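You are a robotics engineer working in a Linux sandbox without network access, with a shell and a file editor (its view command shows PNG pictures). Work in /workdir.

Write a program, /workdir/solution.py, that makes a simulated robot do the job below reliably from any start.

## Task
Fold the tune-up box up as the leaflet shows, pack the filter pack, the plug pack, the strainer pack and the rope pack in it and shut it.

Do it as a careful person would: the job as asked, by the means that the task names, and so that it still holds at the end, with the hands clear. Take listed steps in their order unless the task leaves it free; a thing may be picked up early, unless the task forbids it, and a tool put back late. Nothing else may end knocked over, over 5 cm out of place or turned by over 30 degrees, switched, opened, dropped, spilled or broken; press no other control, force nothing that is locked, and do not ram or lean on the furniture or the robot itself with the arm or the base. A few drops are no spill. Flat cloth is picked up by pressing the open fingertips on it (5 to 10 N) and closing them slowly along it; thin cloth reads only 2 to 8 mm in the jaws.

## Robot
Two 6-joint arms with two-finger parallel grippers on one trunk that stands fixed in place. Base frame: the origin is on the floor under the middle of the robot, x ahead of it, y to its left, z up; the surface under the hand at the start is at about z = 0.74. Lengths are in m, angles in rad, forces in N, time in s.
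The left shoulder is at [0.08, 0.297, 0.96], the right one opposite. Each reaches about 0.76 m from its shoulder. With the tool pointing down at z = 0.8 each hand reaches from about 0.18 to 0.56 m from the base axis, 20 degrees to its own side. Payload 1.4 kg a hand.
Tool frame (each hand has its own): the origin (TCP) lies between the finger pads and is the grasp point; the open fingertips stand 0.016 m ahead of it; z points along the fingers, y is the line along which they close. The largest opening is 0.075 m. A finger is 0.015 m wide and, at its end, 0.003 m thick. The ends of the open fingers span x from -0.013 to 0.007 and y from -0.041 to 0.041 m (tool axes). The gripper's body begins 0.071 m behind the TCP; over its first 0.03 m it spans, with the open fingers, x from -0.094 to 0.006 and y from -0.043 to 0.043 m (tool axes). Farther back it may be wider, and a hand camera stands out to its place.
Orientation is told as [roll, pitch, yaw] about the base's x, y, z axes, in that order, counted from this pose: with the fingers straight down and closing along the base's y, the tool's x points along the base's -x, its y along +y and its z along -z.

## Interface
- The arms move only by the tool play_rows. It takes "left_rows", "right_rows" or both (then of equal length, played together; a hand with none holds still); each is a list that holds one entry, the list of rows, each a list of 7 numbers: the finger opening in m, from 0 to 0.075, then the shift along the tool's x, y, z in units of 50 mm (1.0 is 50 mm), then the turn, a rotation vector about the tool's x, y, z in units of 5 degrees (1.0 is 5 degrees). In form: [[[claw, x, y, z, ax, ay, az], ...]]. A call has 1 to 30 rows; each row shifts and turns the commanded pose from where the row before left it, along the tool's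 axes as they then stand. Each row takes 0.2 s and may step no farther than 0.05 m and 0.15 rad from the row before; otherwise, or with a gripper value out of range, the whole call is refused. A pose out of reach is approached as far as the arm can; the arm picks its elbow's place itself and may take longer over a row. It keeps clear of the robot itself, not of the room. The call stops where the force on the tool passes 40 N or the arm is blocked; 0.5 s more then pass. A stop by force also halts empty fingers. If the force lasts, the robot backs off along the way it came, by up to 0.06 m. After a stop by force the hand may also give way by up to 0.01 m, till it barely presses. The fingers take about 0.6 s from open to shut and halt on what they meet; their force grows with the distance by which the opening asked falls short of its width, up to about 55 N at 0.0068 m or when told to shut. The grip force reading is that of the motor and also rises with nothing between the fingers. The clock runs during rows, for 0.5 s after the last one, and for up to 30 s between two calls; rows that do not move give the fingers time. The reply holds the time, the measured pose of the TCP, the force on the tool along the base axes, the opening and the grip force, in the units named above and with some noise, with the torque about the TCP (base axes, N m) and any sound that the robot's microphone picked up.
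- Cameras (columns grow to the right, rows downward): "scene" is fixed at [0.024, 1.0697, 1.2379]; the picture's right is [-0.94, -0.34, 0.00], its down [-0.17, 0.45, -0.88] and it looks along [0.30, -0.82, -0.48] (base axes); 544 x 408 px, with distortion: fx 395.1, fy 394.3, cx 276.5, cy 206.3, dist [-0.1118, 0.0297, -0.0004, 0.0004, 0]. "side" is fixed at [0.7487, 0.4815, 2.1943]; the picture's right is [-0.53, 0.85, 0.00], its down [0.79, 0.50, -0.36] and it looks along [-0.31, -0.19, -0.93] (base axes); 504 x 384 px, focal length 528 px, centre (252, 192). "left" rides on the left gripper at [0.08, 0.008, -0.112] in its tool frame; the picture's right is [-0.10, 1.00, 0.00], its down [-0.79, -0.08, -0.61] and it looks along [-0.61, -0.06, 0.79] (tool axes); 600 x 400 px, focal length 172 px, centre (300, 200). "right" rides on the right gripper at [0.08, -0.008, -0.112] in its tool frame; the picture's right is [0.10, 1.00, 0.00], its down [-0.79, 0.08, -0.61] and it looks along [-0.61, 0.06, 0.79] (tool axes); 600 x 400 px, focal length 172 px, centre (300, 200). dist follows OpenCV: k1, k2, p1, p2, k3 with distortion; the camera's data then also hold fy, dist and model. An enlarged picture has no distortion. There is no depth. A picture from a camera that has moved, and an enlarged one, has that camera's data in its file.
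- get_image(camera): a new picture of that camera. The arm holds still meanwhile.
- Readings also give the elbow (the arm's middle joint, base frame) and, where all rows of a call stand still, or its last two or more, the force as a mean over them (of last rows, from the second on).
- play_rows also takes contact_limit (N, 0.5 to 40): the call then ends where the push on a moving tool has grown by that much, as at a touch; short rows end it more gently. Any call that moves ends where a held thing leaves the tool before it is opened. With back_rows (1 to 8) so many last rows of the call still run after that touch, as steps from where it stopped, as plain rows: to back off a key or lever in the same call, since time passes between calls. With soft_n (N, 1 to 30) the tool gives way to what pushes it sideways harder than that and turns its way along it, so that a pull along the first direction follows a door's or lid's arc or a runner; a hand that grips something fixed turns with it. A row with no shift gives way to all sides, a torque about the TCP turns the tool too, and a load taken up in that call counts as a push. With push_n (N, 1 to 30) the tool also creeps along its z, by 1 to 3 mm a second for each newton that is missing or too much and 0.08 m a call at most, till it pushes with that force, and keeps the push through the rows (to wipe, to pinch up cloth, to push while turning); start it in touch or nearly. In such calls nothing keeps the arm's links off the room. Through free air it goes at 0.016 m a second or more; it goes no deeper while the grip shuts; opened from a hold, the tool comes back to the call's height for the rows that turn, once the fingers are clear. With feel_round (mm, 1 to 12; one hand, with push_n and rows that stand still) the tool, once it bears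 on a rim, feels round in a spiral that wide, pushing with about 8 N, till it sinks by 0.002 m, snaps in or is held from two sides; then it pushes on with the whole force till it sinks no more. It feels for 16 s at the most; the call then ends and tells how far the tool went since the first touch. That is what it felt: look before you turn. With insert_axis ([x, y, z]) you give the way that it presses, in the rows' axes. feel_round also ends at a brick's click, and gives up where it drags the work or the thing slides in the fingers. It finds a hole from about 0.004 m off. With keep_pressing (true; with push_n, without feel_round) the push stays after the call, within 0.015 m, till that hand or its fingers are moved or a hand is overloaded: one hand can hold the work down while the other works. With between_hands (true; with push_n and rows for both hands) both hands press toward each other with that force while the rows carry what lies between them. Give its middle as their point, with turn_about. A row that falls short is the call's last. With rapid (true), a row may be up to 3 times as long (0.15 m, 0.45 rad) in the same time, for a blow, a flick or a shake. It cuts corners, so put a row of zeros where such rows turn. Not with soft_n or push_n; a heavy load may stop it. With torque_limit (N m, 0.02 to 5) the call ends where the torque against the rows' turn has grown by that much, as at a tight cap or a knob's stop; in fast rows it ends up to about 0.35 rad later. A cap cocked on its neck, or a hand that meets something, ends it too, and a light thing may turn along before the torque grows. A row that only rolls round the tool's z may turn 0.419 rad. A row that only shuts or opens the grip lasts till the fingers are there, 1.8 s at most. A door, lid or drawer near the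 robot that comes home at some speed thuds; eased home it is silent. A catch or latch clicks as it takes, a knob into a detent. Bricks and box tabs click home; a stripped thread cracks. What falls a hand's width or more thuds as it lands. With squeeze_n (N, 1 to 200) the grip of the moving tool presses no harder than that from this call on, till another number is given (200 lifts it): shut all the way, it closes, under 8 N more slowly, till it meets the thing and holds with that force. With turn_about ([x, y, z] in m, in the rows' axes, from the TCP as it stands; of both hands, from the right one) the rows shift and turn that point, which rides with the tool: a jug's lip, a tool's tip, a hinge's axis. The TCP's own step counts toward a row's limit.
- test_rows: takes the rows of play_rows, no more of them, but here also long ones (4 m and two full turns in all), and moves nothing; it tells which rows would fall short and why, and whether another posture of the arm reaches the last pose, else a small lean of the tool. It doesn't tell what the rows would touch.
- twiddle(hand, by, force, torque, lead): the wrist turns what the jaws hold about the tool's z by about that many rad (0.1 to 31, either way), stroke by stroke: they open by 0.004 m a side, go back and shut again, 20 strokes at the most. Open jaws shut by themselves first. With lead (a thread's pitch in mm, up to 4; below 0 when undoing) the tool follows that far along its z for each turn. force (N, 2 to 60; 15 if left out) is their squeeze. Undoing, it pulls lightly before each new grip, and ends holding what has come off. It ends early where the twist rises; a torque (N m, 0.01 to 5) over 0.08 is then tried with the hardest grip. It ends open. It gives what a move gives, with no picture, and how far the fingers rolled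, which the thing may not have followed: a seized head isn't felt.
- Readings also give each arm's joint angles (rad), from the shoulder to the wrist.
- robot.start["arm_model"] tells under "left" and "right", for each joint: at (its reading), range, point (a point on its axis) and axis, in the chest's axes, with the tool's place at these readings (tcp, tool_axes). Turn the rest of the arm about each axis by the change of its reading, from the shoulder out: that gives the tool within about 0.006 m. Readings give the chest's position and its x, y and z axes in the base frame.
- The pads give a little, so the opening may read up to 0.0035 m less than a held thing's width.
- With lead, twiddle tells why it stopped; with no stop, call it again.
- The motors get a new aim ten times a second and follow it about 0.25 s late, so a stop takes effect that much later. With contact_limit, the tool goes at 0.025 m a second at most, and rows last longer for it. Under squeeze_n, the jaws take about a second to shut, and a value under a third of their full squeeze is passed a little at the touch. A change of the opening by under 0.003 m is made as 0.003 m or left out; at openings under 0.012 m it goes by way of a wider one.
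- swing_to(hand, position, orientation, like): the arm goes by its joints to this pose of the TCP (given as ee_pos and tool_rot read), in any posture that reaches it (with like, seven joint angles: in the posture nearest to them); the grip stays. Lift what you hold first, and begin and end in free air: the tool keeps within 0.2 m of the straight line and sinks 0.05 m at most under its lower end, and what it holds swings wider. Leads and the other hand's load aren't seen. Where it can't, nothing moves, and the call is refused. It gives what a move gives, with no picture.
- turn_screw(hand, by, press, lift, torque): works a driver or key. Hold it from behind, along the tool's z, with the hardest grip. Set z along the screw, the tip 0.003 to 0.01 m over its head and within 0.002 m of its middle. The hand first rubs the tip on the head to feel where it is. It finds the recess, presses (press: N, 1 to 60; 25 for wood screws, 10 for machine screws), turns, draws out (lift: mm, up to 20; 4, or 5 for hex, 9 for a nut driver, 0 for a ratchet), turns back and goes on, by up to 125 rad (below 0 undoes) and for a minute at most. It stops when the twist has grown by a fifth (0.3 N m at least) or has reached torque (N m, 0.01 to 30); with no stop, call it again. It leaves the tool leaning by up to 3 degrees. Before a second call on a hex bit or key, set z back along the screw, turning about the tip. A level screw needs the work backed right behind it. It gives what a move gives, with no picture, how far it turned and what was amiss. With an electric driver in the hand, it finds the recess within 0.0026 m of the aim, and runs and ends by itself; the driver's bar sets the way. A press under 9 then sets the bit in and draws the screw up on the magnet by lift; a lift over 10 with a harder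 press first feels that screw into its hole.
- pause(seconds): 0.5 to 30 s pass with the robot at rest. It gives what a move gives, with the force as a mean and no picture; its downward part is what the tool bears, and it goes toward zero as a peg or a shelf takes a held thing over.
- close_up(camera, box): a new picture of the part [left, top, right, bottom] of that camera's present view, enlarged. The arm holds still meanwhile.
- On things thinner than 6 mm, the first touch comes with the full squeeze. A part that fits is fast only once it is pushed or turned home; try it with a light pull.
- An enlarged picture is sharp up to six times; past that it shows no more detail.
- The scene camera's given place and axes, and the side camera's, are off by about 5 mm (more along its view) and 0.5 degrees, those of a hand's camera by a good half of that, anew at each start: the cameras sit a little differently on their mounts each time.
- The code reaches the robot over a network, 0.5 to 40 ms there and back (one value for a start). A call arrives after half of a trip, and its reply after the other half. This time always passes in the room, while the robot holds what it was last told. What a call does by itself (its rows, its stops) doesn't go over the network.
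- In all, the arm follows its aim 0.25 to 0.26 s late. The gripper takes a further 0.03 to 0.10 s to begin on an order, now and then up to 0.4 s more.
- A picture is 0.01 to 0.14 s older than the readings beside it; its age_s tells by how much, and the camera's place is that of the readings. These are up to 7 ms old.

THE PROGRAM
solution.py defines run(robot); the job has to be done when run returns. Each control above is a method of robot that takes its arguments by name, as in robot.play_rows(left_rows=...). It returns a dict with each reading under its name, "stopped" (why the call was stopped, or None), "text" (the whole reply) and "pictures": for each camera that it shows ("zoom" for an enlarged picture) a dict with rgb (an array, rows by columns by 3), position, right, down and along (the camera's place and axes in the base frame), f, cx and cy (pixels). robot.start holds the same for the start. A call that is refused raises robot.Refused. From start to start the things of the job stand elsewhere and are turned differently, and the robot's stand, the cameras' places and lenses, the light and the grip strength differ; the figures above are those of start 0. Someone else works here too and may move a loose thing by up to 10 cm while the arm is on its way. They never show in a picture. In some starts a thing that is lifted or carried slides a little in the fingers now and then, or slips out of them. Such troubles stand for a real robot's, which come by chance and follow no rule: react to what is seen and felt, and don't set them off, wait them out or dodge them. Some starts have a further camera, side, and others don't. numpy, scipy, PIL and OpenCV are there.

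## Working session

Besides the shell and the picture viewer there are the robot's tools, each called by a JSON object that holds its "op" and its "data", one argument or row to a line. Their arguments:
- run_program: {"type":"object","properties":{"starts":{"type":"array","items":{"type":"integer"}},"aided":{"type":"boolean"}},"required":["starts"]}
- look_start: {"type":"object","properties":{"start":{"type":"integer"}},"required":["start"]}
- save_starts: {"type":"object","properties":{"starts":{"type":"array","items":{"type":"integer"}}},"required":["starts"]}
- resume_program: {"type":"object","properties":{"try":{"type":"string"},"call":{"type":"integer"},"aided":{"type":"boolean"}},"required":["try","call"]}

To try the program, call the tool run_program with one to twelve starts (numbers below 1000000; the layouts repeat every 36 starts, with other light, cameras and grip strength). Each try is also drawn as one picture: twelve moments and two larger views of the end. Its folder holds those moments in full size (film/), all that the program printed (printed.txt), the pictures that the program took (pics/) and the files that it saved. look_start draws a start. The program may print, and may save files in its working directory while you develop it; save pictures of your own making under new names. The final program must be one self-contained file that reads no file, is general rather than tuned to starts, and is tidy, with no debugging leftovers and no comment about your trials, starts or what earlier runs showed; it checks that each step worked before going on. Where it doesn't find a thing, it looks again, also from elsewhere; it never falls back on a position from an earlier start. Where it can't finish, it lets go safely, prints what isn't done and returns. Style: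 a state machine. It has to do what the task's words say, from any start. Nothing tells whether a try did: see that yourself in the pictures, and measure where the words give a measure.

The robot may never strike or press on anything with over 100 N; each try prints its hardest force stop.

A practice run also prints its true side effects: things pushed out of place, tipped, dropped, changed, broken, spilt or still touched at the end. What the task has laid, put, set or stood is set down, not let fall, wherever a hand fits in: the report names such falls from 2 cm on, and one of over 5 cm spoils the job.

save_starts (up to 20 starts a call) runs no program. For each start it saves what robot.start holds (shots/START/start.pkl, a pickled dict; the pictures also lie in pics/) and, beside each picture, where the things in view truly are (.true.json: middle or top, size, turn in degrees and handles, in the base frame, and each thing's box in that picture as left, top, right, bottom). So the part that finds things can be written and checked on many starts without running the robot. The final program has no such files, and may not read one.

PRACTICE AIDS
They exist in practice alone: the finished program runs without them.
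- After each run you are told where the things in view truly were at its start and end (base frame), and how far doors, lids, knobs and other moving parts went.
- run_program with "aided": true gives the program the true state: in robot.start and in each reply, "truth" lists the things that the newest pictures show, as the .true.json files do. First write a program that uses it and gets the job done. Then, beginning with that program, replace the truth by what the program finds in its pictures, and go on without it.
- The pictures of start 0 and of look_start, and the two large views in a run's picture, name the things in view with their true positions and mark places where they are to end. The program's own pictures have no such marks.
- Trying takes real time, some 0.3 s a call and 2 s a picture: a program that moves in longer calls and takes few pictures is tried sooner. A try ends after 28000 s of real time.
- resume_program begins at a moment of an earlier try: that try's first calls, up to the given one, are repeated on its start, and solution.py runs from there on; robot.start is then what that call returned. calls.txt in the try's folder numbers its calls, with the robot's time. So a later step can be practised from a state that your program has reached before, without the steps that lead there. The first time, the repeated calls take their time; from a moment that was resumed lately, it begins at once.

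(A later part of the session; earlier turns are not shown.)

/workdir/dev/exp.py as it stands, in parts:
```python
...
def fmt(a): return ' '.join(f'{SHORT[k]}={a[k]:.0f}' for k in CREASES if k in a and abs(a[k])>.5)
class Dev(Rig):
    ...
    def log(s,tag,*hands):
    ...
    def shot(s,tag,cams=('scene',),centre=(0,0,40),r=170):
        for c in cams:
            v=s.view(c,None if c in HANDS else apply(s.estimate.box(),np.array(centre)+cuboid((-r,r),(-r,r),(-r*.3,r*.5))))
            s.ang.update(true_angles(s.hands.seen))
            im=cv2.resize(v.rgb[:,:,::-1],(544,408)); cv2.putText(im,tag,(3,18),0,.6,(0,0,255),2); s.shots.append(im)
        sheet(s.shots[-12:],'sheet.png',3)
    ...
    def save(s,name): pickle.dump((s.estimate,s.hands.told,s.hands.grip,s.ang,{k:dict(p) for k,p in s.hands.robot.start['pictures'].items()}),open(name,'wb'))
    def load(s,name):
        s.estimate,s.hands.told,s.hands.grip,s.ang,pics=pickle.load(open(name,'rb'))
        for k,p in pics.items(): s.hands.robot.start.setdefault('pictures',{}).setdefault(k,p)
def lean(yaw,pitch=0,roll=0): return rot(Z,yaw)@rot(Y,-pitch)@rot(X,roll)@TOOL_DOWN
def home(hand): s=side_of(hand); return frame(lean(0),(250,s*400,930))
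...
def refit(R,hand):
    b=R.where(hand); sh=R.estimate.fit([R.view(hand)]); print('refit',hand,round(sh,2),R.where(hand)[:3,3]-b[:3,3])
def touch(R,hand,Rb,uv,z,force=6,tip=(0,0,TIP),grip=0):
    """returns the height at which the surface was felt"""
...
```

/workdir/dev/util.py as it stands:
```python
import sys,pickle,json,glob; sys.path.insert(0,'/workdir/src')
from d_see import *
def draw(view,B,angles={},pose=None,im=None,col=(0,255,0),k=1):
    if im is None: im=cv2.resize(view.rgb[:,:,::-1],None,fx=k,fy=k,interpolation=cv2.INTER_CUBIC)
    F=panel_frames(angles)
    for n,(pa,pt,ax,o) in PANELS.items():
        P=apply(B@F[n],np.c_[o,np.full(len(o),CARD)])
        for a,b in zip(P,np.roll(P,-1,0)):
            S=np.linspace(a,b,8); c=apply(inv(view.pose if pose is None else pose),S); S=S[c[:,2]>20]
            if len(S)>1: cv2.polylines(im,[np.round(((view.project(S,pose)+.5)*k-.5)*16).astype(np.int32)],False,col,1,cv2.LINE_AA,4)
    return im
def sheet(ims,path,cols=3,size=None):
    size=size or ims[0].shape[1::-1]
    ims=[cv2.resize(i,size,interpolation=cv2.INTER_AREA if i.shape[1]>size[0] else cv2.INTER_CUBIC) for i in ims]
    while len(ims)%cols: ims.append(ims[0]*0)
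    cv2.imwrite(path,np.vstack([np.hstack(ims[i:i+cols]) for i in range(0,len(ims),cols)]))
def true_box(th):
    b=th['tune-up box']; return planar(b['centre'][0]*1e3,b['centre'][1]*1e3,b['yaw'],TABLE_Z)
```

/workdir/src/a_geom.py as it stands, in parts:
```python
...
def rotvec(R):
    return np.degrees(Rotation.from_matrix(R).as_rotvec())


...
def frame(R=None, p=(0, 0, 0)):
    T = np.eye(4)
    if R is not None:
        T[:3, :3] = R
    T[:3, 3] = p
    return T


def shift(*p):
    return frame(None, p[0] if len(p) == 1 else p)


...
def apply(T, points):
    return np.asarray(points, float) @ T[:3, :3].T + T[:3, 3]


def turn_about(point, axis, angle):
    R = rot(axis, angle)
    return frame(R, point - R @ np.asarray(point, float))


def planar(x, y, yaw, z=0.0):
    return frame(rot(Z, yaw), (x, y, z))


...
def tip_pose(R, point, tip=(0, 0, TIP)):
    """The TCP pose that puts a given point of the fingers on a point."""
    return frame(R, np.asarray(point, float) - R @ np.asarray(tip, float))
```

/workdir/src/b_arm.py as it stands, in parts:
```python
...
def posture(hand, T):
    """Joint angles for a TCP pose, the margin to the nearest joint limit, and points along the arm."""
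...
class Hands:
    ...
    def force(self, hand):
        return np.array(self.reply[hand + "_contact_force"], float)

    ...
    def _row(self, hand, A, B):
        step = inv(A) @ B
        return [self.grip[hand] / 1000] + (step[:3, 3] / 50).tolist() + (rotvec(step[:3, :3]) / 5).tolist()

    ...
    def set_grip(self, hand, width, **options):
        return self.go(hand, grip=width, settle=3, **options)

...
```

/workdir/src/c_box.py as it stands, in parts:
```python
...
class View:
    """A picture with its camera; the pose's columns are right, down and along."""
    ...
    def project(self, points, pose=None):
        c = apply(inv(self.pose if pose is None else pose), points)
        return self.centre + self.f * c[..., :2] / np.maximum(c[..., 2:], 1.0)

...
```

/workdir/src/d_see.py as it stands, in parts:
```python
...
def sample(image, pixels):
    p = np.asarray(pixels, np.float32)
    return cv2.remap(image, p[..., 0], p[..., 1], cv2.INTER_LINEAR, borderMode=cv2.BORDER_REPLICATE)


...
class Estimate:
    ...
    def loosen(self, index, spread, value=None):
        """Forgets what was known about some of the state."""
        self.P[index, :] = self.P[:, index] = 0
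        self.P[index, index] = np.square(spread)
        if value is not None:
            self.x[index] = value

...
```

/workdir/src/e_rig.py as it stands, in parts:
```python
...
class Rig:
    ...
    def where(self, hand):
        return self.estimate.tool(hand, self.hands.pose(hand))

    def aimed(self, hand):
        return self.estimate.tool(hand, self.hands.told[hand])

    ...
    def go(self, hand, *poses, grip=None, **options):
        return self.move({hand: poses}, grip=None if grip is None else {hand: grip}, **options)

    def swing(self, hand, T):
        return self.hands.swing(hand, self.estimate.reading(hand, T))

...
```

View /workdir/runs/017_start21/sheet.png

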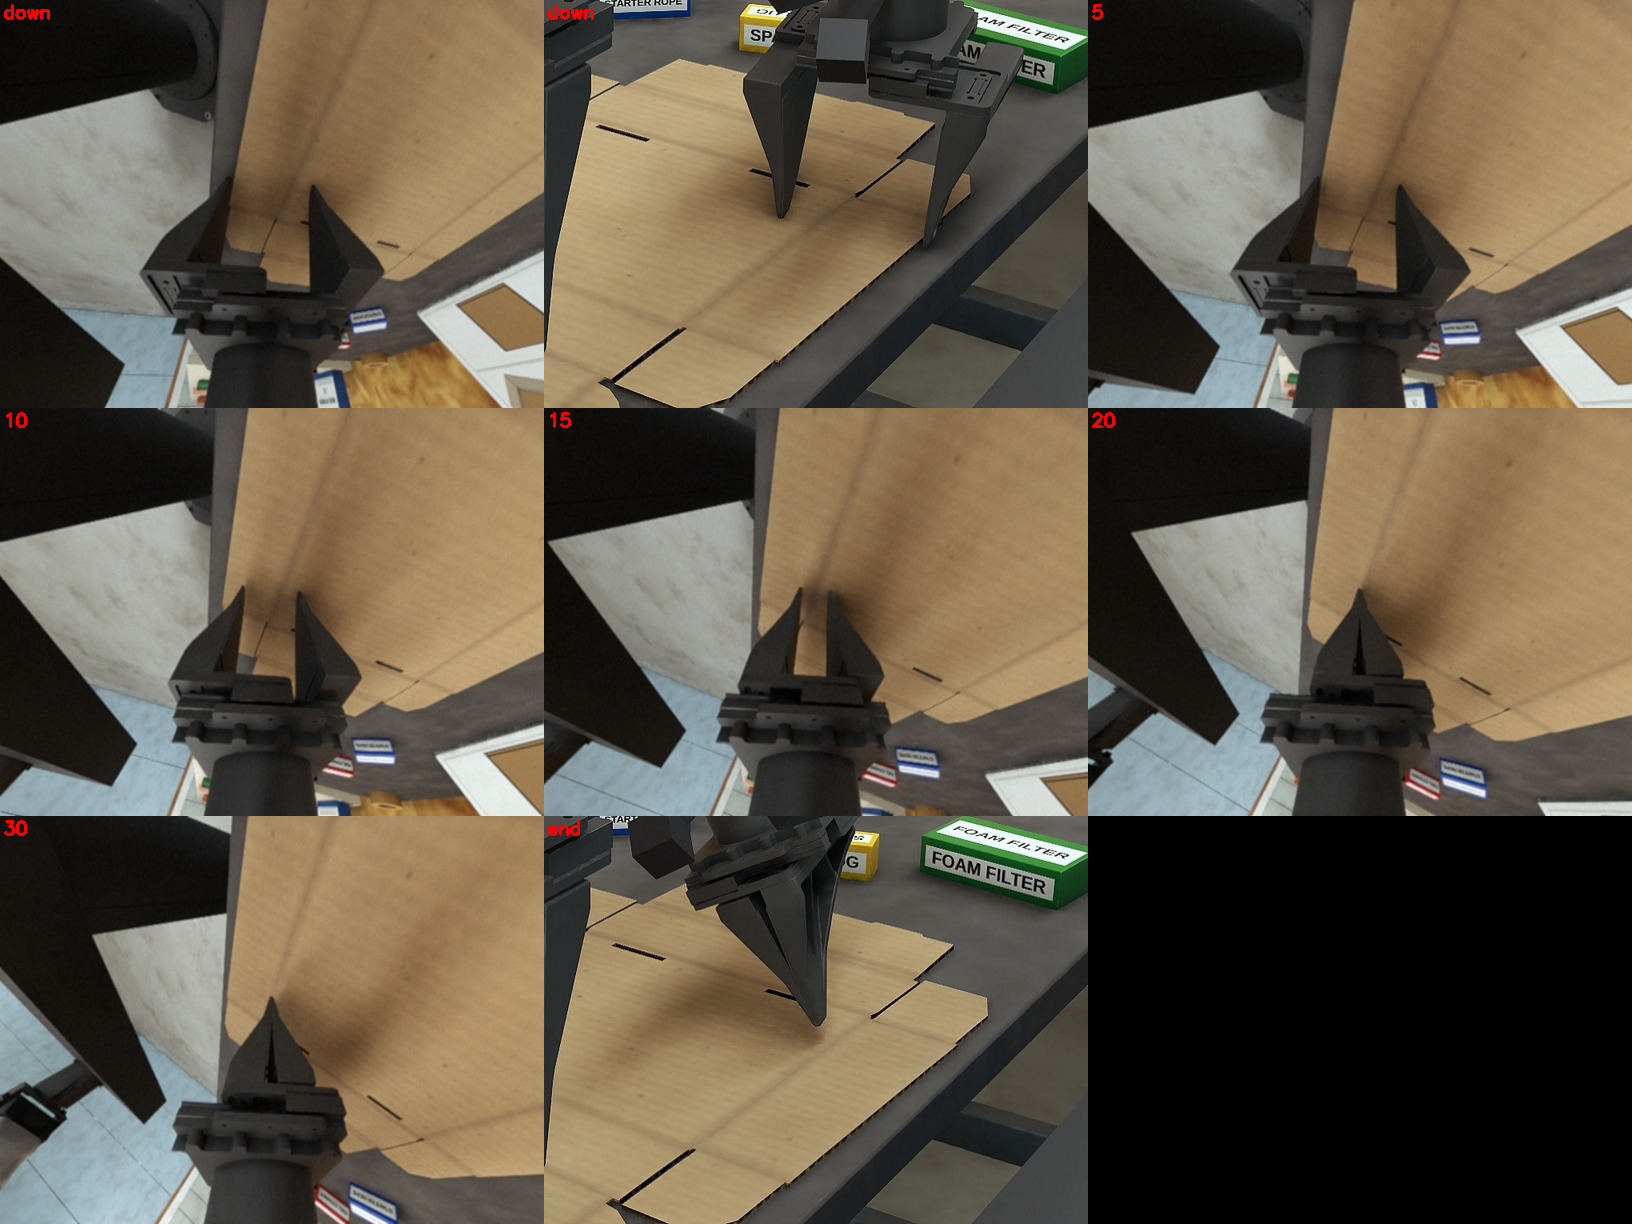

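```bash
cd /workdir; cat > solution.py <<'EOF'
import sys; sys.path.insert(0,'/workdir/dev')
from exp import *
def run(robot):
    R=Dev(robot); R.load('/workdir/dev/s21a.pkl'); E=R.estimate; B=E.box(); H=R.hands
    R.go('left',shift(0,0,80)@R.aimed('left')); R.swing('left',home('left'))
    R.go('right',shift(0,0,40)@R.aimed('right'),grip=75)
    for sq,tilt,pr in ((15,4,20),(25,4,28),(35,6,28)):
        E.loosen(E.part['place'],[5,5,2]); B=E.box()
        Rf=rot(Y,-tilt)@aim((0,0,-1),-Y)
        s=np.sign(Rf[0,1]); tip=(1,s*39,TIP)
        R.go('right',B@tip_pose(Rf,(-78,-45,40),tip),grip=75,squeeze_n=200); refit(R,'right'); B=E.box()
        z=touch(R,'right',Rf,(-78,-45),3,force=pr,tip=tip,grip=75); R.log('down','right');print(H.reply['right_wrist_torque'])
        H.set_grip('right',0,squeeze_n=sq); R.log('shut','right'); print(H.reply['right_grip_force'],H.reply['right_wrist_torque'])
        T0=R.aimed('right'); piv=apply(T0,(1,s*(H.gap('right')/2+1.5),TIP))
        R.shot(f'shut',('right',))
        for a in (8,11,14,18,25):
            R.go('right',turn_about(piv,B[:3,1],a)@T0,speed=30,turn=15); R.log(f'roll{a}','right'); print(H.reply['right_grip_force'],H.reply['right_wrist_torque'],rotvec(R.where('right')[:3,:3]@T0[:3,:3].T))
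            if H.gap('right')<60: break
        R.shot('end',('scene',),centre=(-100,-40,20),r=100); print(fmt(R.ang))
        if R.ang['near side']>15: break
        R.go('right',shift(0,0,40)@R.aimed('right'))
    R.save('/workdir/dev/s21c.pkl'); R.hands.reply=robot.pause(seconds=0.5)
EOF
```

```text
(no output)
```

{"op": "resume_program", "data": {
  "try": "015_start21",
  "call": 54,
  "aided": true
}}

```text
start 21: the program ran to its end; ended at 86 s after 34 calls; force stops 0; side effects: none; picture: runs/018_start21/film.png
truly, at the start (base frame, m): tune-up box middle [0.462, 0.039, 0.741], turned -1.0 degrees; filter pack middle [0.372, -0.276, 0.753], turned 173.0 degrees; tune-up box inside top [0.462, 0.041, 0.743], turned -1.0 degrees; plug pack middle [0.489, -0.223, 0.752], turned 16.0 degrees; strainer pack middle [0.621, -0.353, 0.754], turned 8.0 degrees; rope pack middle [0.631, -0.236, 0.752], turned -141.0 degrees; tune-up box left side middle [0.339, 0.042, 0.741], turned to 0.0 degrees (shut 90.0, open 0.0); tune-up box left front ear middle [0.337, -0.071, 0.741], turned to -0.0 degrees (shut 90.0, open 0.0); tune-up box left back ear middle [0.341, 0.154, 0.741], turned to 0.0 degrees (shut 90.0, open 0.0); tune-up box front wall middle [0.46, -0.074, 0.741], turned to -0.0 degrees (shut 90.0, open 0.0); tune-up box back wall middle [0.464, 0.153, 0.741], turned to -0.0 degrees (shut 90.0, open 0.0); tune-up box wall top middle [0.459, -0.104, 0.741], turned to -0.0 degrees (shut 90.0, open 0.0); tune-up box left lid wing middle [0.354, 0.266, 0.741], turned to 0.0 degrees (shut 90.0, open 0.0); tune-up box inner wall middle [0.459, -0.133, 0.741], turned to -0.0 degrees (shut 90.0, open 0.0); tune-up box lid middle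 [0.466, 0.261, 0.741], turned to 0.0 degrees (shut 90.0, open 0.0); tune-up box right side middle [0.585, 0.037, 0.741], turned to 0.0 degrees (shut 90.0, open 0.0)
truly, at the end (base frame, m): tune-up box middle [0.467, 0.039, 0.742], turned 0.0 degrees; filter pack middle [0.372, -0.276, 0.753], turned 173.0 degrees; tune-up box inside top [0.467, 0.041, 0.743], turned 0.0 degrees; plug pack middle [0.489, -0.223, 0.752], turned 16.0 degrees; strainer pack middle [0.621, -0.353, 0.754], turned 8.0 degrees; rope pack middle [0.631, -0.236, 0.752], turned -141.0 degrees; tune-up box left side middle [0.344, 0.039, 0.742], turned to -0.0 degrees (shut 90.0, open 0.0); tune-up box left front ear middle [0.344, -0.073, 0.742], turned to 0.1 degrees (shut 90.0, open 0.0); tune-up box front wall middle [0.467, -0.074, 0.742], turned to 0.1 degrees (shut 90.0, open 0.0); tune-up box left back ear middle [0.344, 0.152, 0.742], turned to 0.8 degrees (shut 90.0, open 0.0); tune-up box wall top middle [0.467, -0.104, 0.742], turned to -0.0 degrees (shut 90.0, open 0.0); tune-up box inner wall middle [0.466, -0.134, 0.742], turned to -0.0 degrees (shut 90.0, open 0.0); tune-up box back wall middle [0.467, 0.152, 0.742], turned to 0.0 degrees (shut 90.0, open 0.0); tune-up box right side middle [0.59, 0.038, 0.741], turned to -0.0 degrees (shut 90.0, open 0.0); tune-up box left lid wing middle [0.355, 0.264, 0.742], turned to 0.0 degrees (shut 90.0, open 0.0); tune-up box right front ear middle [0.59, -0.074, 0.742], turned to 0.0 degrees (shut 90.0, open 0.0)
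truly, parts that move: tune-up box left side turns from 90 (shut) to 0 (open) degrees: 0 at the start, -0.1 to 8.8 on the way, -0 at the end; tune-up box left front ear turns from 90 (shut) to 0 (open) degrees: -0 at the start, -0 to 0.1 on the way, 0.1 at the end; tune-up box left back ear turns from 90 (shut) to 0 (open) degrees: 0 at the start, 0 to 0.8 on the way, 0.8 at the end; tune-up box front wall turns from 90 (shut) to 0 (open) degrees: -0 at the start, -0 to 0.1 on the way, 0.1 at the end; tune-up box back wall turns from 90 (shut) to 0 (open) degrees: -0 at the start, -0 to -0 on the way, 0 at the end; tune-up box wall top turns from 90 (shut) to 0 (open) degrees: -0 at the start, -0 to -0 on the way, -0 at the end; tune-up box left lid wing turns from 90 (shut) to 0 (open) degrees: 0 at the start, 0 to 0 on the way, 0 at the end; tune-up box inner wall turns from 90 (shut) to 0 (open) degrees: -0 at the start, -0 to -0 on the way, -0 at the end
refit right 1.0 [1.4 0.3 2.1]
touch right expected 3 felt 6.3 F=9.8
down t=48.9  box=[462, 40, 742],-1,0 | r tip=[-116.8  -45.5    1.3] F=[-0.8 -0.5 16.2] g=74.9
[-0.01, 0.67, -0.05]
shut t=54.8  box=[460, 39, 742],-1,0 | r tip=[-123.5  -47.3    0.1] F=[-3.7  2.6 17. ] g=53.9
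11.2 [-0.11, -0.08, 0.01]
roll8 t=55.9 nS=9 box=[460, 39, 741],-1,0 | r tip=[-124.7  -49.1    2.8] F=[-5.5 -1.3  9.3] g=53.6
9.4 [-0.03, -0.32, 0.08] [-0.9  9.5 -0.3]
nS=9
refit right 0.87 [ 0.  -0.  -1.2]
touch right expected 3 felt 4.6 F=7.0
down t=62.5  box=[463, 39, 742],-1,0 | r tip=[-117.7  -46.2   -1.7] F=[ 0.5  0.4 24.9] g=74.9
[-0.04, 1.08, -0.1]
shut t=68.4  box=[461, 39, 742],-1,0 | r tip=[-125.6  -48.9   -2.5] F=[-4.6  4.4 25.1] g=49.7
25.0 [-0.11, -0.03, -0.07]
roll8 t=69.6 nS=8 box=[461, 39, 741],-1,0 | r tip=[-127.1  -50.4    0.6] F=[-6.4  0.  18.8] g=49.0
23.1 [-0.11, -0.42, 0.07] [-1.6  9.5 -0.9]
nS=8
refit right 0.97 [ 0.  -0.  -0.4]
touch right expected 3 felt 7.9 F=13.3
down t=76.6  box=[464, 39, 742],-1,0 | r tip=[-117.8  -46.5   -0.1] F=[-0.7  1.7 25.9] g=74.2
[-0.07, 1.12, -0.12]
shut t=82.5  box=[465, 39, 742],0,0 | r tip=[-129.6  -48.6   -2. ] F=[-8.5  2.5 24.6] g=32.9
27.7 [-0.15, -0.25, 0.06]
roll8 t=83.8 nBE=1 box=[468, 39, 742],0,0 | r tip=[-122.   -49.2   -1.1] F=[-0.8  3.5 16.7] g=4.6
0.0 [-0.13, 0.07, -0.02] [-0.9  8.9 -0.6]
nBE=1
```

```bash
cd /workdir; sed -i 's/for sq,tilt,pr in .*/for sq,tilt,pr in ((12,3,20),(18,2,28),(25,1,30)):/; s/if H.gap(.right.)<60: break/if H.gap("right")<35: break/; s/for a in (8,11,14,18,25):/for a in (6,9,12,15,20,25,30):/' solution.py; sed -i "s/R.log(f'roll{a}','right'); print(H.reply\['right_grip_force'\],H.reply\['right_wrist_torque'\],.*/R.log(f'roll{a} {H.reply[\"right_grip_force\"]} {H.reply[\"right_wrist_torque\"][1]}','right')/" solution.py; cat solution.py | tail -12
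```

```text
        R.go('right',B@tip_pose(Rf,(-78,-45,40),tip),grip=75,squeeze_n=200); refit(R,'right'); B=E.box()
        z=touch(R,'right',Rf,(-78,-45),3,force=pr,tip=tip,grip=75); R.log('down','right');print(H.reply['right_wrist_torque'])
        H.set_grip('right',0,squeeze_n=sq); R.log('shut','right'); print(H.reply['right_grip_force'],H.reply['right_wrist_torque'])
        T0=R.aimed('right'); piv=apply(T0,(1,s*(H.gap('right')/2+1.5),TIP))
        R.shot(f'shut',('right',))
        for a in (6,9,12,15,20,25,30):
            R.go('right',turn_about(piv,B[:3,1],a)@T0,speed=30,turn=15); R.log(f'roll{a} {H.reply["right_grip_force"]} {H.reply["right_wrist_torque"][1]}','right')
            if H.gap("right")<35: break
        R.shot('end',('scene',),centre=(-100,-40,20),r=100); print(fmt(R.ang))
        if R.ang['near side']>15: break
        R.go('right',shift(0,0,40)@R.aimed('right'))
    R.save('/workdir/dev/s21c.pkl'); R.hands.reply=robot.pause(seconds=0.5)
```

{"op": "resume_program", "data": {
  "try": "015_start21",
  "call": 54,
  "aided": true
}}

```text
start 21: the program ran to its end; ended at 100 s after 46 calls; force stops 0; side effects: none; picture: runs/019_start21/film.png
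truly, at the start (base frame, m): tune-up box middle [0.462, 0.039, 0.741], turned -1.0 degrees; filter pack middle [0.372, -0.276, 0.753], turned 173.0 degrees; tune-up box inside top [0.462, 0.041, 0.743], turned -1.0 degrees; plug pack middle [0.489, -0.223, 0.752], turned 16.0 degrees; strainer pack middle [0.621, -0.353, 0.754], turned 8.0 degrees; rope pack middle [0.631, -0.236, 0.752], turned -141.0 degrees; tune-up box left side middle [0.339, 0.042, 0.741], turned to 0.0 degrees (shut 90.0, open 0.0); tune-up box left front ear middle [0.337, -0.071, 0.741], turned to -0.0 degrees (shut 90.0, open 0.0); tune-up box left back ear middle [0.341, 0.154, 0.741], turned to 0.0 degrees (shut 90.0, open 0.0); tune-up box front wall middle [0.46, -0.074, 0.741], turned to -0.0 degrees (shut 90.0, open 0.0); tune-up box back wall middle [0.464, 0.153, 0.741], turned to -0.0 degrees (shut 90.0, open 0.0); tune-up box wall top middle [0.459, -0.104, 0.741], turned to -0.0 degrees (shut 90.0, open 0.0); tune-up box left lid wing middle [0.354, 0.266, 0.741], turned to 0.0 degrees (shut 90.0, open 0.0); tune-up box inner wall middle [0.459, -0.133, 0.741], turned to -0.0 degrees (shut 90.0, open 0.0); tune-up box lid middle [0.466, 0.261, 0.741], turned to 0.0 degrees (shut 90.0, open 0.0); tune-up box right side middle [0.585, 0.037, 0.741], turned to 0.0 degrees (shut 90.0, open 0.0)
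truly, at the end (base frame, m): tune-up box middle [0.458, 0.039, 0.742], turned -2.0 degrees; filter pack middle [0.372, -0.276, 0.753], turned 173.0 degrees; tune-up box inside top [0.458, 0.04, 0.743], turned -2.0 degrees; plug pack middle [0.489, -0.223, 0.752], turned 16.0 degrees; strainer pack middle [0.621, -0.353, 0.754], turned 8.0 degrees; rope pack middle [0.631, -0.236, 0.752], turned -141.0 degrees; tune-up box left side middle [0.335, 0.044, 0.743], turned to 3.9 degrees (shut 90.0, open 0.0); tune-up box left front ear middle [0.33, -0.068, 0.743], turned to 0.1 degrees (shut 90.0, open 0.0); tune-up box front wall middle [0.453, -0.075, 0.742], turned to 0.1 degrees (shut 90.0, open 0.0); tune-up box wall top middle [0.452, -0.104, 0.742], turned to -0.0 degrees (shut 90.0, open 0.0); tune-up box left back ear middle [0.34, 0.156, 0.743], turned to 0.0 degrees (shut 90.0, open 0.0); tune-up box inner wall middle [0.45, -0.134, 0.742], turned to -0.0 degrees (shut 90.0, open 0.0); tune-up box back wall middle [0.463, 0.152, 0.742], turned to -0.0 degrees (shut 90.0, open 0.0); tune-up box right side middle [0.581, 0.033, 0.742], turned to 0.0 degrees (shut 90.0, open 0.0); tune-up box right front ear middle [0.576, -0.079, 0.742], turned to 0.0 degrees (shut 90.0, open 0.0); tune-up box left lid wing middle [0.355, 0.268, 0.742], turned to 0.3 degrees (shut 90.0, open 0.0)
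truly, parts that move: tune-up box left side turns from 90 (shut) to 0 (open) degrees: 0 at the start, 0 to 18.6 on the way, 3.9 at the end; tune-up box left front ear turns from 90 (shut) to 0 (open) degrees: -0 at the start, -0 to 0.1 on the way, 0.1 at the end; tune-up box left back ear turns from 90 (shut) to 0 (open) degrees: 0 at the start, 0 to 0 on the way, 0 at the end; tune-up box front wall turns from 90 (shut) to 0 (open) degrees: -0 at the start, -0 to 0.2 on the way, 0.1 at the end; tune-up box back wall turns from 90 (shut) to 0 (open) degrees: -0 at the start, -0 to 0.1 on the way, -0 at the end; tune-up box wall top turns from 90 (shut) to 0 (open) degrees: -0 at the start, -0 to -0 on the way, -0 at the end; tune-up box left lid wing turns from 90 (shut) to 0 (open) degrees: 0 at the start, 0 to 0.3 on the way, 0.3 at the end; tune-up box inner wall turns from 90 (shut) to 0 (open) degrees: -0 at the start, -0 to -0 on the way, -0 at the end
refit right 0.99 [1.4 0.3 1.8]
touch right expected 3 felt 4.3 F=6.8
down t=48.9  box=[462, 40, 742],-1,0 | r tip=[-116.3  -45.7   -0.3] F=[-0.2 -0.5 16.9] g=74.9
[-0.02, 0.68, -0.09]
shut t=54.8  box=[460, 39, 741],-1,0 | r tip=[-120.8  -46.7   -0.5] F=[-0.6  2.6 17.5] g=61.2
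7.6 [-0.07, 0.22, -0.06]
roll6 8.0 -0.32 t=56.2 nS=7 box=[461, 39, 741],-1,0 | r tip=[-122.4  -48.     2. ] F=[-4.2 -1.  12.3] g=57.7
roll9 7.2 -0.43 t=56.9 nS=10 box=[461, 39, 741],-1,0 | r tip=[-122.8  -48.4    3.1] F=[-5.4 -0.5 11.4] g=57.7
roll12 0.0 -0.13 t=58.4  box=[461, 39, 742],-1,0 | r tip=[-119.7  -48.3    2.9] F=[-3.3 -1.6  8.4] g=41.6
roll15 0.1 -0.04 t=59.2  box=[460, 39, 741],-2,0 | r tip=[-117.7  -48.3    2.9] F=[-3.9 -3.1  4.9] g=29.0

refit right 0.98 [ 0.3  0.  -0.8]
touch right expected 3 felt 2.4 F=9.3
down t=67.1  box=[459, 39, 741],-2,0 | r tip=[-116.8  -45.6   -2.7] F=[-0.1  0.6 24.6] g=74.5
[0.01, 0.74, -0.08]
shut t=73.0  box=[457, 39, 741],-2,0 | r tip=[-118.8  -47.4   -2.3] F=[-3.8  2.  22.8] g=65.1
14.4 [-0.08, -0.21, -0.01]
roll6 14.2 -0.6 t=74.5 nS=8 box=[457, 39, 741],-2,0 | r tip=[-119.4  -48.5    0.3] F=[-4.9  0.8 19. ] g=64.8
roll9 14.9 -0.61 t=75.7 nS=12 box=[457, 39, 741],-2,0 | r tip=[-120.6  -49.4    1.6] F=[-4.7  0.2 16.6] g=63.3
roll12 8.5 -0.48 t=76.9 nS=16 box=[457, 39, 741],-2,0 | r tip=[-123.6  -50.3    3.5] F=[-0.4  2.3 14.8] g=57.7
roll15 0.0 -0.13 t=78.7  box=[456, 39, 742],-2,0 | r tip=[-118.4  -49.9    1.2] F=[-2.1 -2.6 10.8] g=30.1

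refit right 0.99 [0.3 0.1 0.1]
touch right expected 3 felt 2.2 F=6.6
down t=86.4  box=[455, 39, 741],-2,0 | r tip=[-115.9  -46.1   -2.7] F=[-1.4  1.8 23.9] g=74.5
[-0.04, -0.02, -0.01]
shut t=92.3 nS=2 box=[455, 39, 742],-2,0 | r tip=[-121.6  -47.5   -2. ] F=[-7.1  1.6 24.5] g=56.0
25.3 [-0.18, -0.53, -0.01]
roll6 20.9 -0.52 t=93.8 nS=8 box=[457, 39, 742],-2,0 | r tip=[-123.6  -49.1    0.5] F=[-4.4  1.1 22.7] g=49.3
roll9 21.6 -0.51 t=94.5 nS=11 box=[457, 39, 741],-2,0 | r tip=[-124.2  -49.6    1.6] F=[-4.8 -0.1 18. ] g=49.3
roll12 21.1 -0.49 t=95.2 nS=14 box=[457, 39, 741],-2,0 | r tip=[-124.7  -50.3    2.9] F=[-4.6  0.4 16.9] g=49.3
roll15 16.8 -0.57 t=96.5 nS=19 box=[457, 39, 741],-2,0 | r tip=[-127.3  -51.5    5. ] F=[-4.8  0.2 14.8] g=44.1
roll20 0.0 -0.07 t=97.5 nS=1 box=[460, 39, 743],-2,1 | r tip=[-126.3  -51.2    3.2] F=[-4.6 -3.7  7.6] g=31.8
nS=1
```

```bash
cd /workdir; cat > solution.py <<'EOF'
import sys; sys.path.insert(0,'/workdir/dev')
from exp import *
def run(robot):
    R=Dev(robot); R.load('/workdir/dev/s21a.pkl'); E=R.estimate; B=E.box(); H=R.hands
    R.go('left',shift(0,0,80)@R.aimed('left')); R.swing('left',home('left'))
    R.go('right',shift(0,0,40)@R.aimed('right'),grip=75)
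    h='right'; ax=B[:3,1]
    Rf=rot(Y,-2.3)@aim((0,0,-1),-Y)
    s=np.sign(Rf[0,1]); tip=(1,s*39,TIP)
    R.go('right',B@tip_pose(Rf,(-77,-45,40),tip),grip=75); refit(R,'right'); B=E.box()
    z=touch(R,'right',Rf,(-77,-45),3,force=30,tip=tip,grip=75)
    for i in range(4):
        lever=1000*np.dot(H.reply[h+'_wrist_torque'],ax)/H.force(h)[2]; R.log(f'lever {lever:.0f}',h)
        if -30<lever<-8: break
        T=R.aimed(h); R.go(h,turn_about(apply(T,(1,0,TIP)),ax,np.clip((lever+18)/30,-1.5,1.5))@T,settle=2)
    H.set_grip('right',0,squeeze_n=15); R.log('shut','right'); print(H.reply['right_grip_force'],H.reply['right_wrist_torque'])
    T0=R.aimed('right'); g0=H.gap(h); piv=apply(T0,(1,s*(g0/2+1.5),TIP)); extra=0
    for a in (5,10,15,20,25,30,35,40,45,50,55,60):
        extra+=np.clip((27-H.force(h)[2])/2.5,-3,3)
        R.go('right',shift(0,0,-extra)@turn_about(piv,ax,a)@T0@shift(0,s*(g0-H.gap(h))/2,0),speed=30,turn=15); R.log(f'roll{a} {H.reply["right_grip_force"]} {H.reply["right_wrist_torque"][1]}','right')
        if H.gap("right")<35: break
    R.shot('end',('scene',),centre=(-100,-40,20),r=130); print(fmt(R.ang))
    H.set_grip(h,75,squeeze_n=200); R.log('open',h)
    R.go(h,shift(0,0,20)@R.aimed(h),speed=30); R.go(h,shift(40,0,60)@R.aimed(h)); R.log('up',h)
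    for k in range(3):
        H.reply=robot.pause(seconds=10); R.log('wait')
    R.shot('end',('scene',),centre=(-100,-40,20),r=130); print(fmt(R.ang))
    R.save('/workdir/dev/s21c.pkl'); R.hands.reply=robot.pause(seconds=0.5)
EOF
```

```text
(no output)
```

{"op": "resume_program", "data": {
  "try": "015_start21",
  "call": 54,
  "aided": true
}}

```text
start 21: the program ran to its end; ended at 99 s after 25 calls; force stops 2, the hardest at 54 N; side effects: none; picture: runs/020_start21/film.png
truly, at the start (base frame, m): tune-up box middle [0.462, 0.039, 0.741], turned -1.0 degrees; filter pack middle [0.372, -0.276, 0.753], turned 173.0 degrees; tune-up box inside top [0.462, 0.041, 0.743], turned -1.0 degrees; plug pack middle [0.489, -0.223, 0.752], turned 16.0 degrees; strainer pack middle [0.621, -0.353, 0.754], turned 8.0 degrees; rope pack middle [0.631, -0.236, 0.752], turned -141.0 degrees; tune-up box left side middle [0.339, 0.042, 0.741], turned to 0.0 degrees (shut 90.0, open 0.0); tune-up box left front ear middle [0.337, -0.071, 0.741], turned to -0.0 degrees (shut 90.0, open 0.0); tune-up box left back ear middle [0.341, 0.154, 0.741], turned to 0.0 degrees (shut 90.0, open 0.0); tune-up box front wall middle [0.46, -0.074, 0.741], turned to -0.0 degrees (shut 90.0, open 0.0); tune-up box back wall middle [0.464, 0.153, 0.741], turned to -0.0 degrees (shut 90.0, open 0.0); tune-up box wall top middle [0.459, -0.104, 0.741], turned to -0.0 degrees (shut 90.0, open 0.0); tune-up box left lid wing middle [0.354, 0.266, 0.741], turned to 0.0 degrees (shut 90.0, open 0.0); tune-up box inner wall middle [0.459, -0.133, 0.741], turned to -0.0 degrees (shut 90.0, open 0.0); tune-up box lid middle [0.466, 0.261, 0.741], turned to 0.0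 degrees (shut 90.0, open 0.0); tune-up box right side middle [0.585, 0.037, 0.741], turned to 0.0 degrees (shut 90.0, open 0.0)
truly, at the end (base frame, m): tune-up box middle [0.506, 0.07, 0.742], turned -3.0 degrees; filter pack middle [0.372, -0.276, 0.753], turned 173.0 degrees; tune-up box inside top [0.506, 0.072, 0.743], turned -3.0 degrees; plug pack middle [0.489, -0.223, 0.752], turned 16.0 degrees; strainer pack middle [0.621, -0.353, 0.754], turned 8.0 degrees; rope pack middle [0.631, -0.236, 0.752], turned -141.0 degrees; tune-up box left side middle [0.383, 0.077, 0.745], turned to 8.3 degrees (shut 90.0, open 0.0); tune-up box left front ear middle [0.377, -0.035, 0.745], turned to 0.0 degrees (shut 90.0, open 0.0); tune-up box front wall middle [0.5, -0.043, 0.742], turned to 0.2 degrees (shut 90.0, open 0.0); tune-up box wall top middle [0.498, -0.073, 0.742], turned to -0.0 degrees (shut 90.0, open 0.0); tune-up box left back ear middle [0.39, 0.19, 0.745], turned to 0.1 degrees (shut 90.0, open 0.0); tune-up box inner wall middle [0.496, -0.102, 0.742], turned to -0.0 degrees (shut 90.0, open 0.0); tune-up box back wall middle [0.513, 0.183, 0.742], turned to 0.0 degrees (shut 90.0, open 0.0); tune-up box right side middle [0.629, 0.063, 0.742], turned to 0.0 degrees (shut 90.0, open 0.0); tune-up box right front ear middle [0.622, -0.049, 0.742], turned to 0.0 degrees (shut 90.0, open 0.0); tune-up box right back ear middle [0.636, 0.175, 0.742], turned to 0.0 degrees (shut 90.0, open 0.0)
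truly, parts that move: tune-up box left side turns from 90 (shut) to 0 (open) degrees: 0 at the start, 0 to 21.8 on the way, 8.3 at the end; tune-up box left front ear turns from 90 (shut) to 0 (open) degrees: -0 at the start, -0 to -0 on the way, 0 at the end; tune-up box left back ear turns from 90 (shut) to 0 (open) degrees: 0 at the start, 0 to 0.1 on the way, 0.1 at the end; tune-up box front wall turns from 90 (shut) to 0 (open) degrees: -0 at the start, -0 to 0.4 on the way, 0.2 at the end; tune-up box back wall turns from 90 (shut) to 0 (open) degrees: -0 at the start, -0 to -0 on the way, 0 at the end; tune-up box wall top turns from 90 (shut) to 0 (open) degrees: -0 at the start, -0 to -0 on the way, -0 at the end; tune-up box left lid wing turns from 90 (shut) to 0 (open) degrees: 0 at the start, 0 to 0 on the way, 0 at the end; tune-up box inner wall turns from 90 (shut) to 0 (open) degrees: -0 at the start, -0 to -0 on the way, -0 at the end
refit right 0.99 [3.4 2.2 2.1]
touch right expected 3 felt 3.6 F=4.1
lever 37 t=49.2  box=[462, 40, 741],-1,0 | r tip=[-116.1  -46.2   -1.8] F=[ 0.4  1.4 25.2] g=74.9
lever -30 t=50.3  box=[462, 40, 741],-1,0 | r tip=[-115.4  -47.5   -2.1] F=[-5.6  1.7 22.4] g=74.5
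shut t=56.2  box=[462, 39, 741],-1,0 | r tip=[-114.5  -47.2   -2. ] F=[-4.   0.7 22.9] g=71.7
10.8 [-0.03, -0.35, -0.02]
roll5 9.0 -0.8 t=57.1 nS=7 box=[462, 39, 741],-1,0 | r tip=[-115.   -48.6    0.1] F=[-4.8  1.3 21.1] g=71.7
roll10 13.4 -0.86 t=58.6 nS=14 box=[462, 39, 741],-1,0 | r tip=[-115.5  -50.     2.2] F=[-2.9  3.5 23. ] g=71.1
roll15 9.2 -0.77 t=59.5 nS=22 box=[462, 39, 741],-1,0 | r tip=[-116.   -51.     4.6] F=[-2.8  0.  22.2] g=70.3
roll20 0.1 -0.42 t=61.1 nS=8 box=[461, 39, 741],-1,0 | r tip=[-114.9  -51.6    4.5] F=[ 2.6  3.1 18.3] g=53.2
roll25 0.0 -2.06 t=62.6 nS=8 box=[501, 66, 741],-3,0 | r tip=[-47.9  -1.4   5.2] F=[-2.1 -0.3 20. ] g=36.0 STOP stopped in row 3 (right hand): the force on the tool passed its limit 
roll30 0.7 -0.13 t=63.7 nS=8 box=[506, 70, 741],-3,0 | r tip=[-37.5   7.7  10.1] F=[0.5 1.  0.9] g=28.3 STOP stopped in row 3 (right hand): the force on the tool passed its limit 
nS=8
open t=65.0 nS=8 box=[506, 70, 742],-3,0 | r tip=[-42.2   4.8  14.9] F=[-0.5  0.5 -0.9] g=74.9
up t=66.7 nS=8 box=[506, 70, 742],-3,0 | r tip=[-40.1   6.5  20.8] F=[ 0.8 -0.2  1.6] g=74.9
wait t=77.2 nS=8 box=[506, 70, 742],-3,0
wait t=87.7 nS=8 box=[506, 70, 742],-3,0
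wait t=98.2 nS=8 box=[506, 70, 742],-3,0
nS=8
```

```bash
cd /workdir; sed -n 60,80p runs/020_start21/calls.txt; ls runs/020_start21 runs/020_start21/film; python - <<'EOF'
import sys; sys.path.insert(0,'/workdir/dev')
from exp import *
Rf=rot(Y,-1)@aim((0,0,-1),-Y); s=np.sign(Rf[0,1]); print(s)
T0=planar(462,39,-1,740)@tip_pose(Rf,(-77,-45,-17),(1,s*37,TIP)); piv=apply(T0,(1,s*37,TIP))
for a in (0,10,20,25,30,45,60):
    T=turn_about(piv,Y,a)@T0; q,m,_=posture('right',T); print(a,q,round(m,1))
EOF
```

```text
60 46.2 s play_rows
61 47.7 s play_rows
62 49.2 s play_rows
63 50.3 s play_rows
64 56.2 s play_rows
65 57.1 s play_rows
66 58.6 s play_rows
67 59.5 s play_rows
68 61.1 s play_rows
69 62.6 s play_rows
70 63.7 s play_rows
71 63.7 s close_up
72 65.0 s play_rows
73 66.0 s play_rows
74 66.7 s play_rows
75 77.2 s pause
76 87.7 s pause
77 98.2 s pause
78 98.2 s close_up
79 99.2 s pause
runs/020_start21:
calls.txt
film
film.png
pics
printed.txt
sheet.png
solution.py

runs/020_start21/film:
00_39s.png
01_45s.png
02_45s.png
03_50s.png
04_56s.png
05_63s.png
06_63s.png
07_77s.png
08_88s.png
09_98s.png
10_98s.png
11_99s.png
-1.0
0 [ 50.1  53.6  83.4  42.4  90.8 -38.9] 45.6
10 [ 47.1  59.5  70.6  56.1  83.4 -42.3] 31.9
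20 [ 44.3  68.6  53.   72.3  76.9 -46.3] 15.7
25 [ 43.   75.6  39.9  82.6  73.9 -48.5] 5.4
30 [ 41.8  89.1  13.8  99.6  71.1 -50.9] -11.6
45 [ 38.8  92.2  13.8 111.1  64.2 -59. ] -53.5
60 [ 36.4  96.3  13.8 123.2  59.4 -68.2] -100.9
```

```bash
cd /workdir; cat dev/rect.py; cat > dev/rect2.py <<'EOF'
import sys; sys.path.insert(0,'/workdir/dev')
from util import *
ims=[]
for s in range(36):
    d=pickle.load(open(f'/workdir/shots/{s}/start.pkl','rb'))
    v=View('side',d['pictures']['side'])
    xs=np.arange(950,50,-4.); ys=np.arange(750,-650,-4.)
    G=np.stack(list(np.meshgrid(xs,ys,indexing='ij'))+[np.full((len(xs),len(ys)),740.)],-1)
    im=sample(v.rgb,v.project(G))[:,:,::-1].copy()
    for x in (200,400,600,800): cv2.line(im,(0,int((950-x)/4)),(349,int((950-x)/4)),(0,255,255),1)
    cv2.line(im,(187,0),(187,225),(0,255,255),1)
    cv2.putText(im,str(s),(3,18),0,.7,(0,0,255),2); ims.append(im)
sheet(ims,'/workdir/view/rect.png',6)
EOF
python dev/rect2.py
```

```text
import cv2,numpy as np,json,glob
fs=sorted(glob.glob('runs/006_start2/pics/*zoom.png'))
a=np.radians(4.9); c=np.array([0.485,0.116])
U,V=np.meshgrid(np.arange(-170,170,1/3),np.arange(-220,370,1/3),indexing='ij')
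X=np.stack([c[0]+(U*np.cos(a)-V*np.sin(a))/1e3,c[1]+(U*np.sin(a)+V*np.cos(a))/1e3,0*U+0.743],-1)
out=None
for f in fs:
    p={k:np.array(v) for k,v in json.load(open(f[:-3]+'json')).items()}; im=cv2.imread(f)
    d=X-p['position']; z=d@p['along']; u=p['cx']+p['f']*(d@p['right'])/z-.5; v=p['cy']+p['f']*(d@p['down'])/z-.5
    w=cv2.remap(im,u.astype('f'),v.astype('f'),cv2.INTER_CUBIC)
    m=(u>2)&(v>2)&(u<im.shape[1]-3)&(v<im.shape[0]-3)
    if out is None: out=w
    else: out[m]=w[m]
cv2.imwrite('view/rect.png',out)
```

View /workdir/view/rect.png

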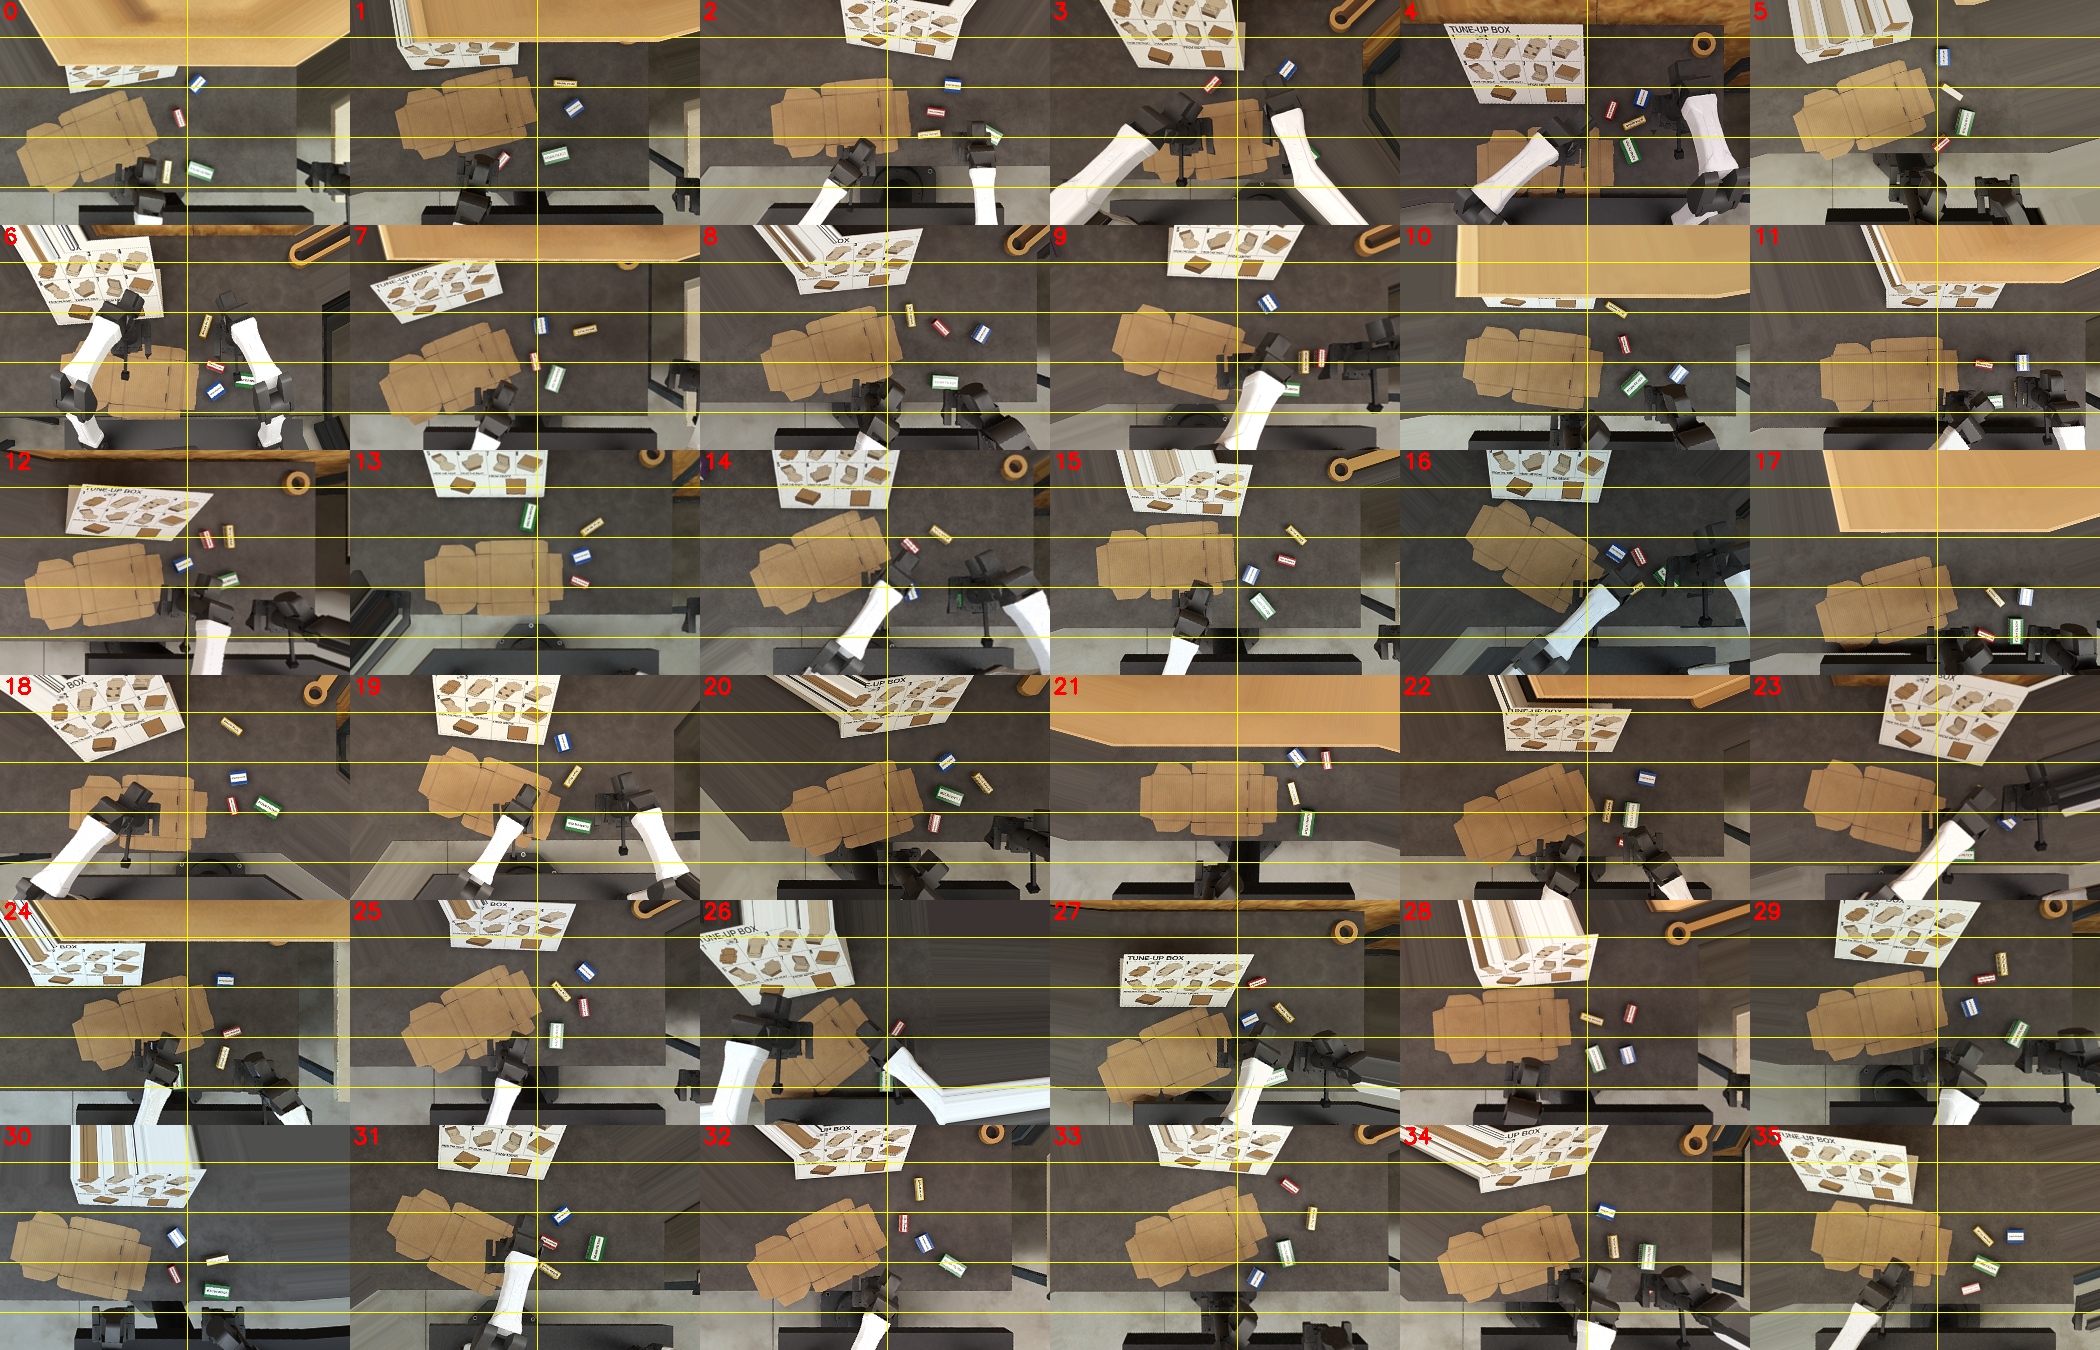

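```bash
cd /workdir; cat > solution.py <<'EOF'
import sys; sys.path.insert(0,'/workdir/dev')
from exp import *
def test(R,hand,*Ts):
    H=R.hands; tr=[H.told[hand],*Ts]
    return H.robot.test_rows(**{hand+'_rows':[[H._row(hand,a,b) for a,b in zip(tr,tr[1:])]]})
def run(robot):
    R=Dev(robot); R.load('/workdir/dev/s21a.pkl'); E=R.estimate; B=E.box(); H=R.hands
    R.go('right',shift(0,0,60)@R.aimed('right'),grip=75); R.swing('right',home('right'))
    r=test(R,'right',frame(lean(0),(330,-150,800)),frame(lean(0),(450,60,770))); print({k:v for k,v in r.items() if k!='truth'})
    r=test(R,'right',frame(lean(90),(330,-150,800)),frame(lean(90),(150,-150,770))); print({k:v for k,v in r.items() if k!='truth'})
    h='left'; R.go(h,shift(0,0,40)@R.aimed(h),grip=75)
    Rl=lean(-60); R.go(h,B@tip_pose(Rl,(0,20,30)),grip=75); refit(R,h)
    touch(R,h,Rl,(0,20),3,force=12,grip=75); ax=R.aimed(h)[:3,0]
    for i in range(4):
        lever=1000*np.dot(H.reply[h+'_wrist_torque'],ax)/H.force(h)[2]; R.log(f'lever {lever:.0f}',h)
        if abs(lever)<12: break
        T=R.aimed(h); R.go(h,turn_about(apply(T,(1,0,TIP)),ax,np.clip(lever/50,-1.5,1.5))@T,settle=2)
    T=R.aimed(h)
    for a in (5,10,20):
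        R.go(h,turn_about(B[:3,3],Z,a)@T,speed=40,turn=10,settle=2); R.log(f'turn {a} {H.reply[h+"_wrist_torque"]}',h)
    T=R.aimed(h)
    for d in (20,60):
        R.go(h,shift(-d,0,0)@T,speed=40,settle=2); R.log(f'drag {d}',h)
    R.go(h,shift(0,0,50)@R.aimed(h)); R.shot('end',('left',))
EOF
```

```text
(no output)
```

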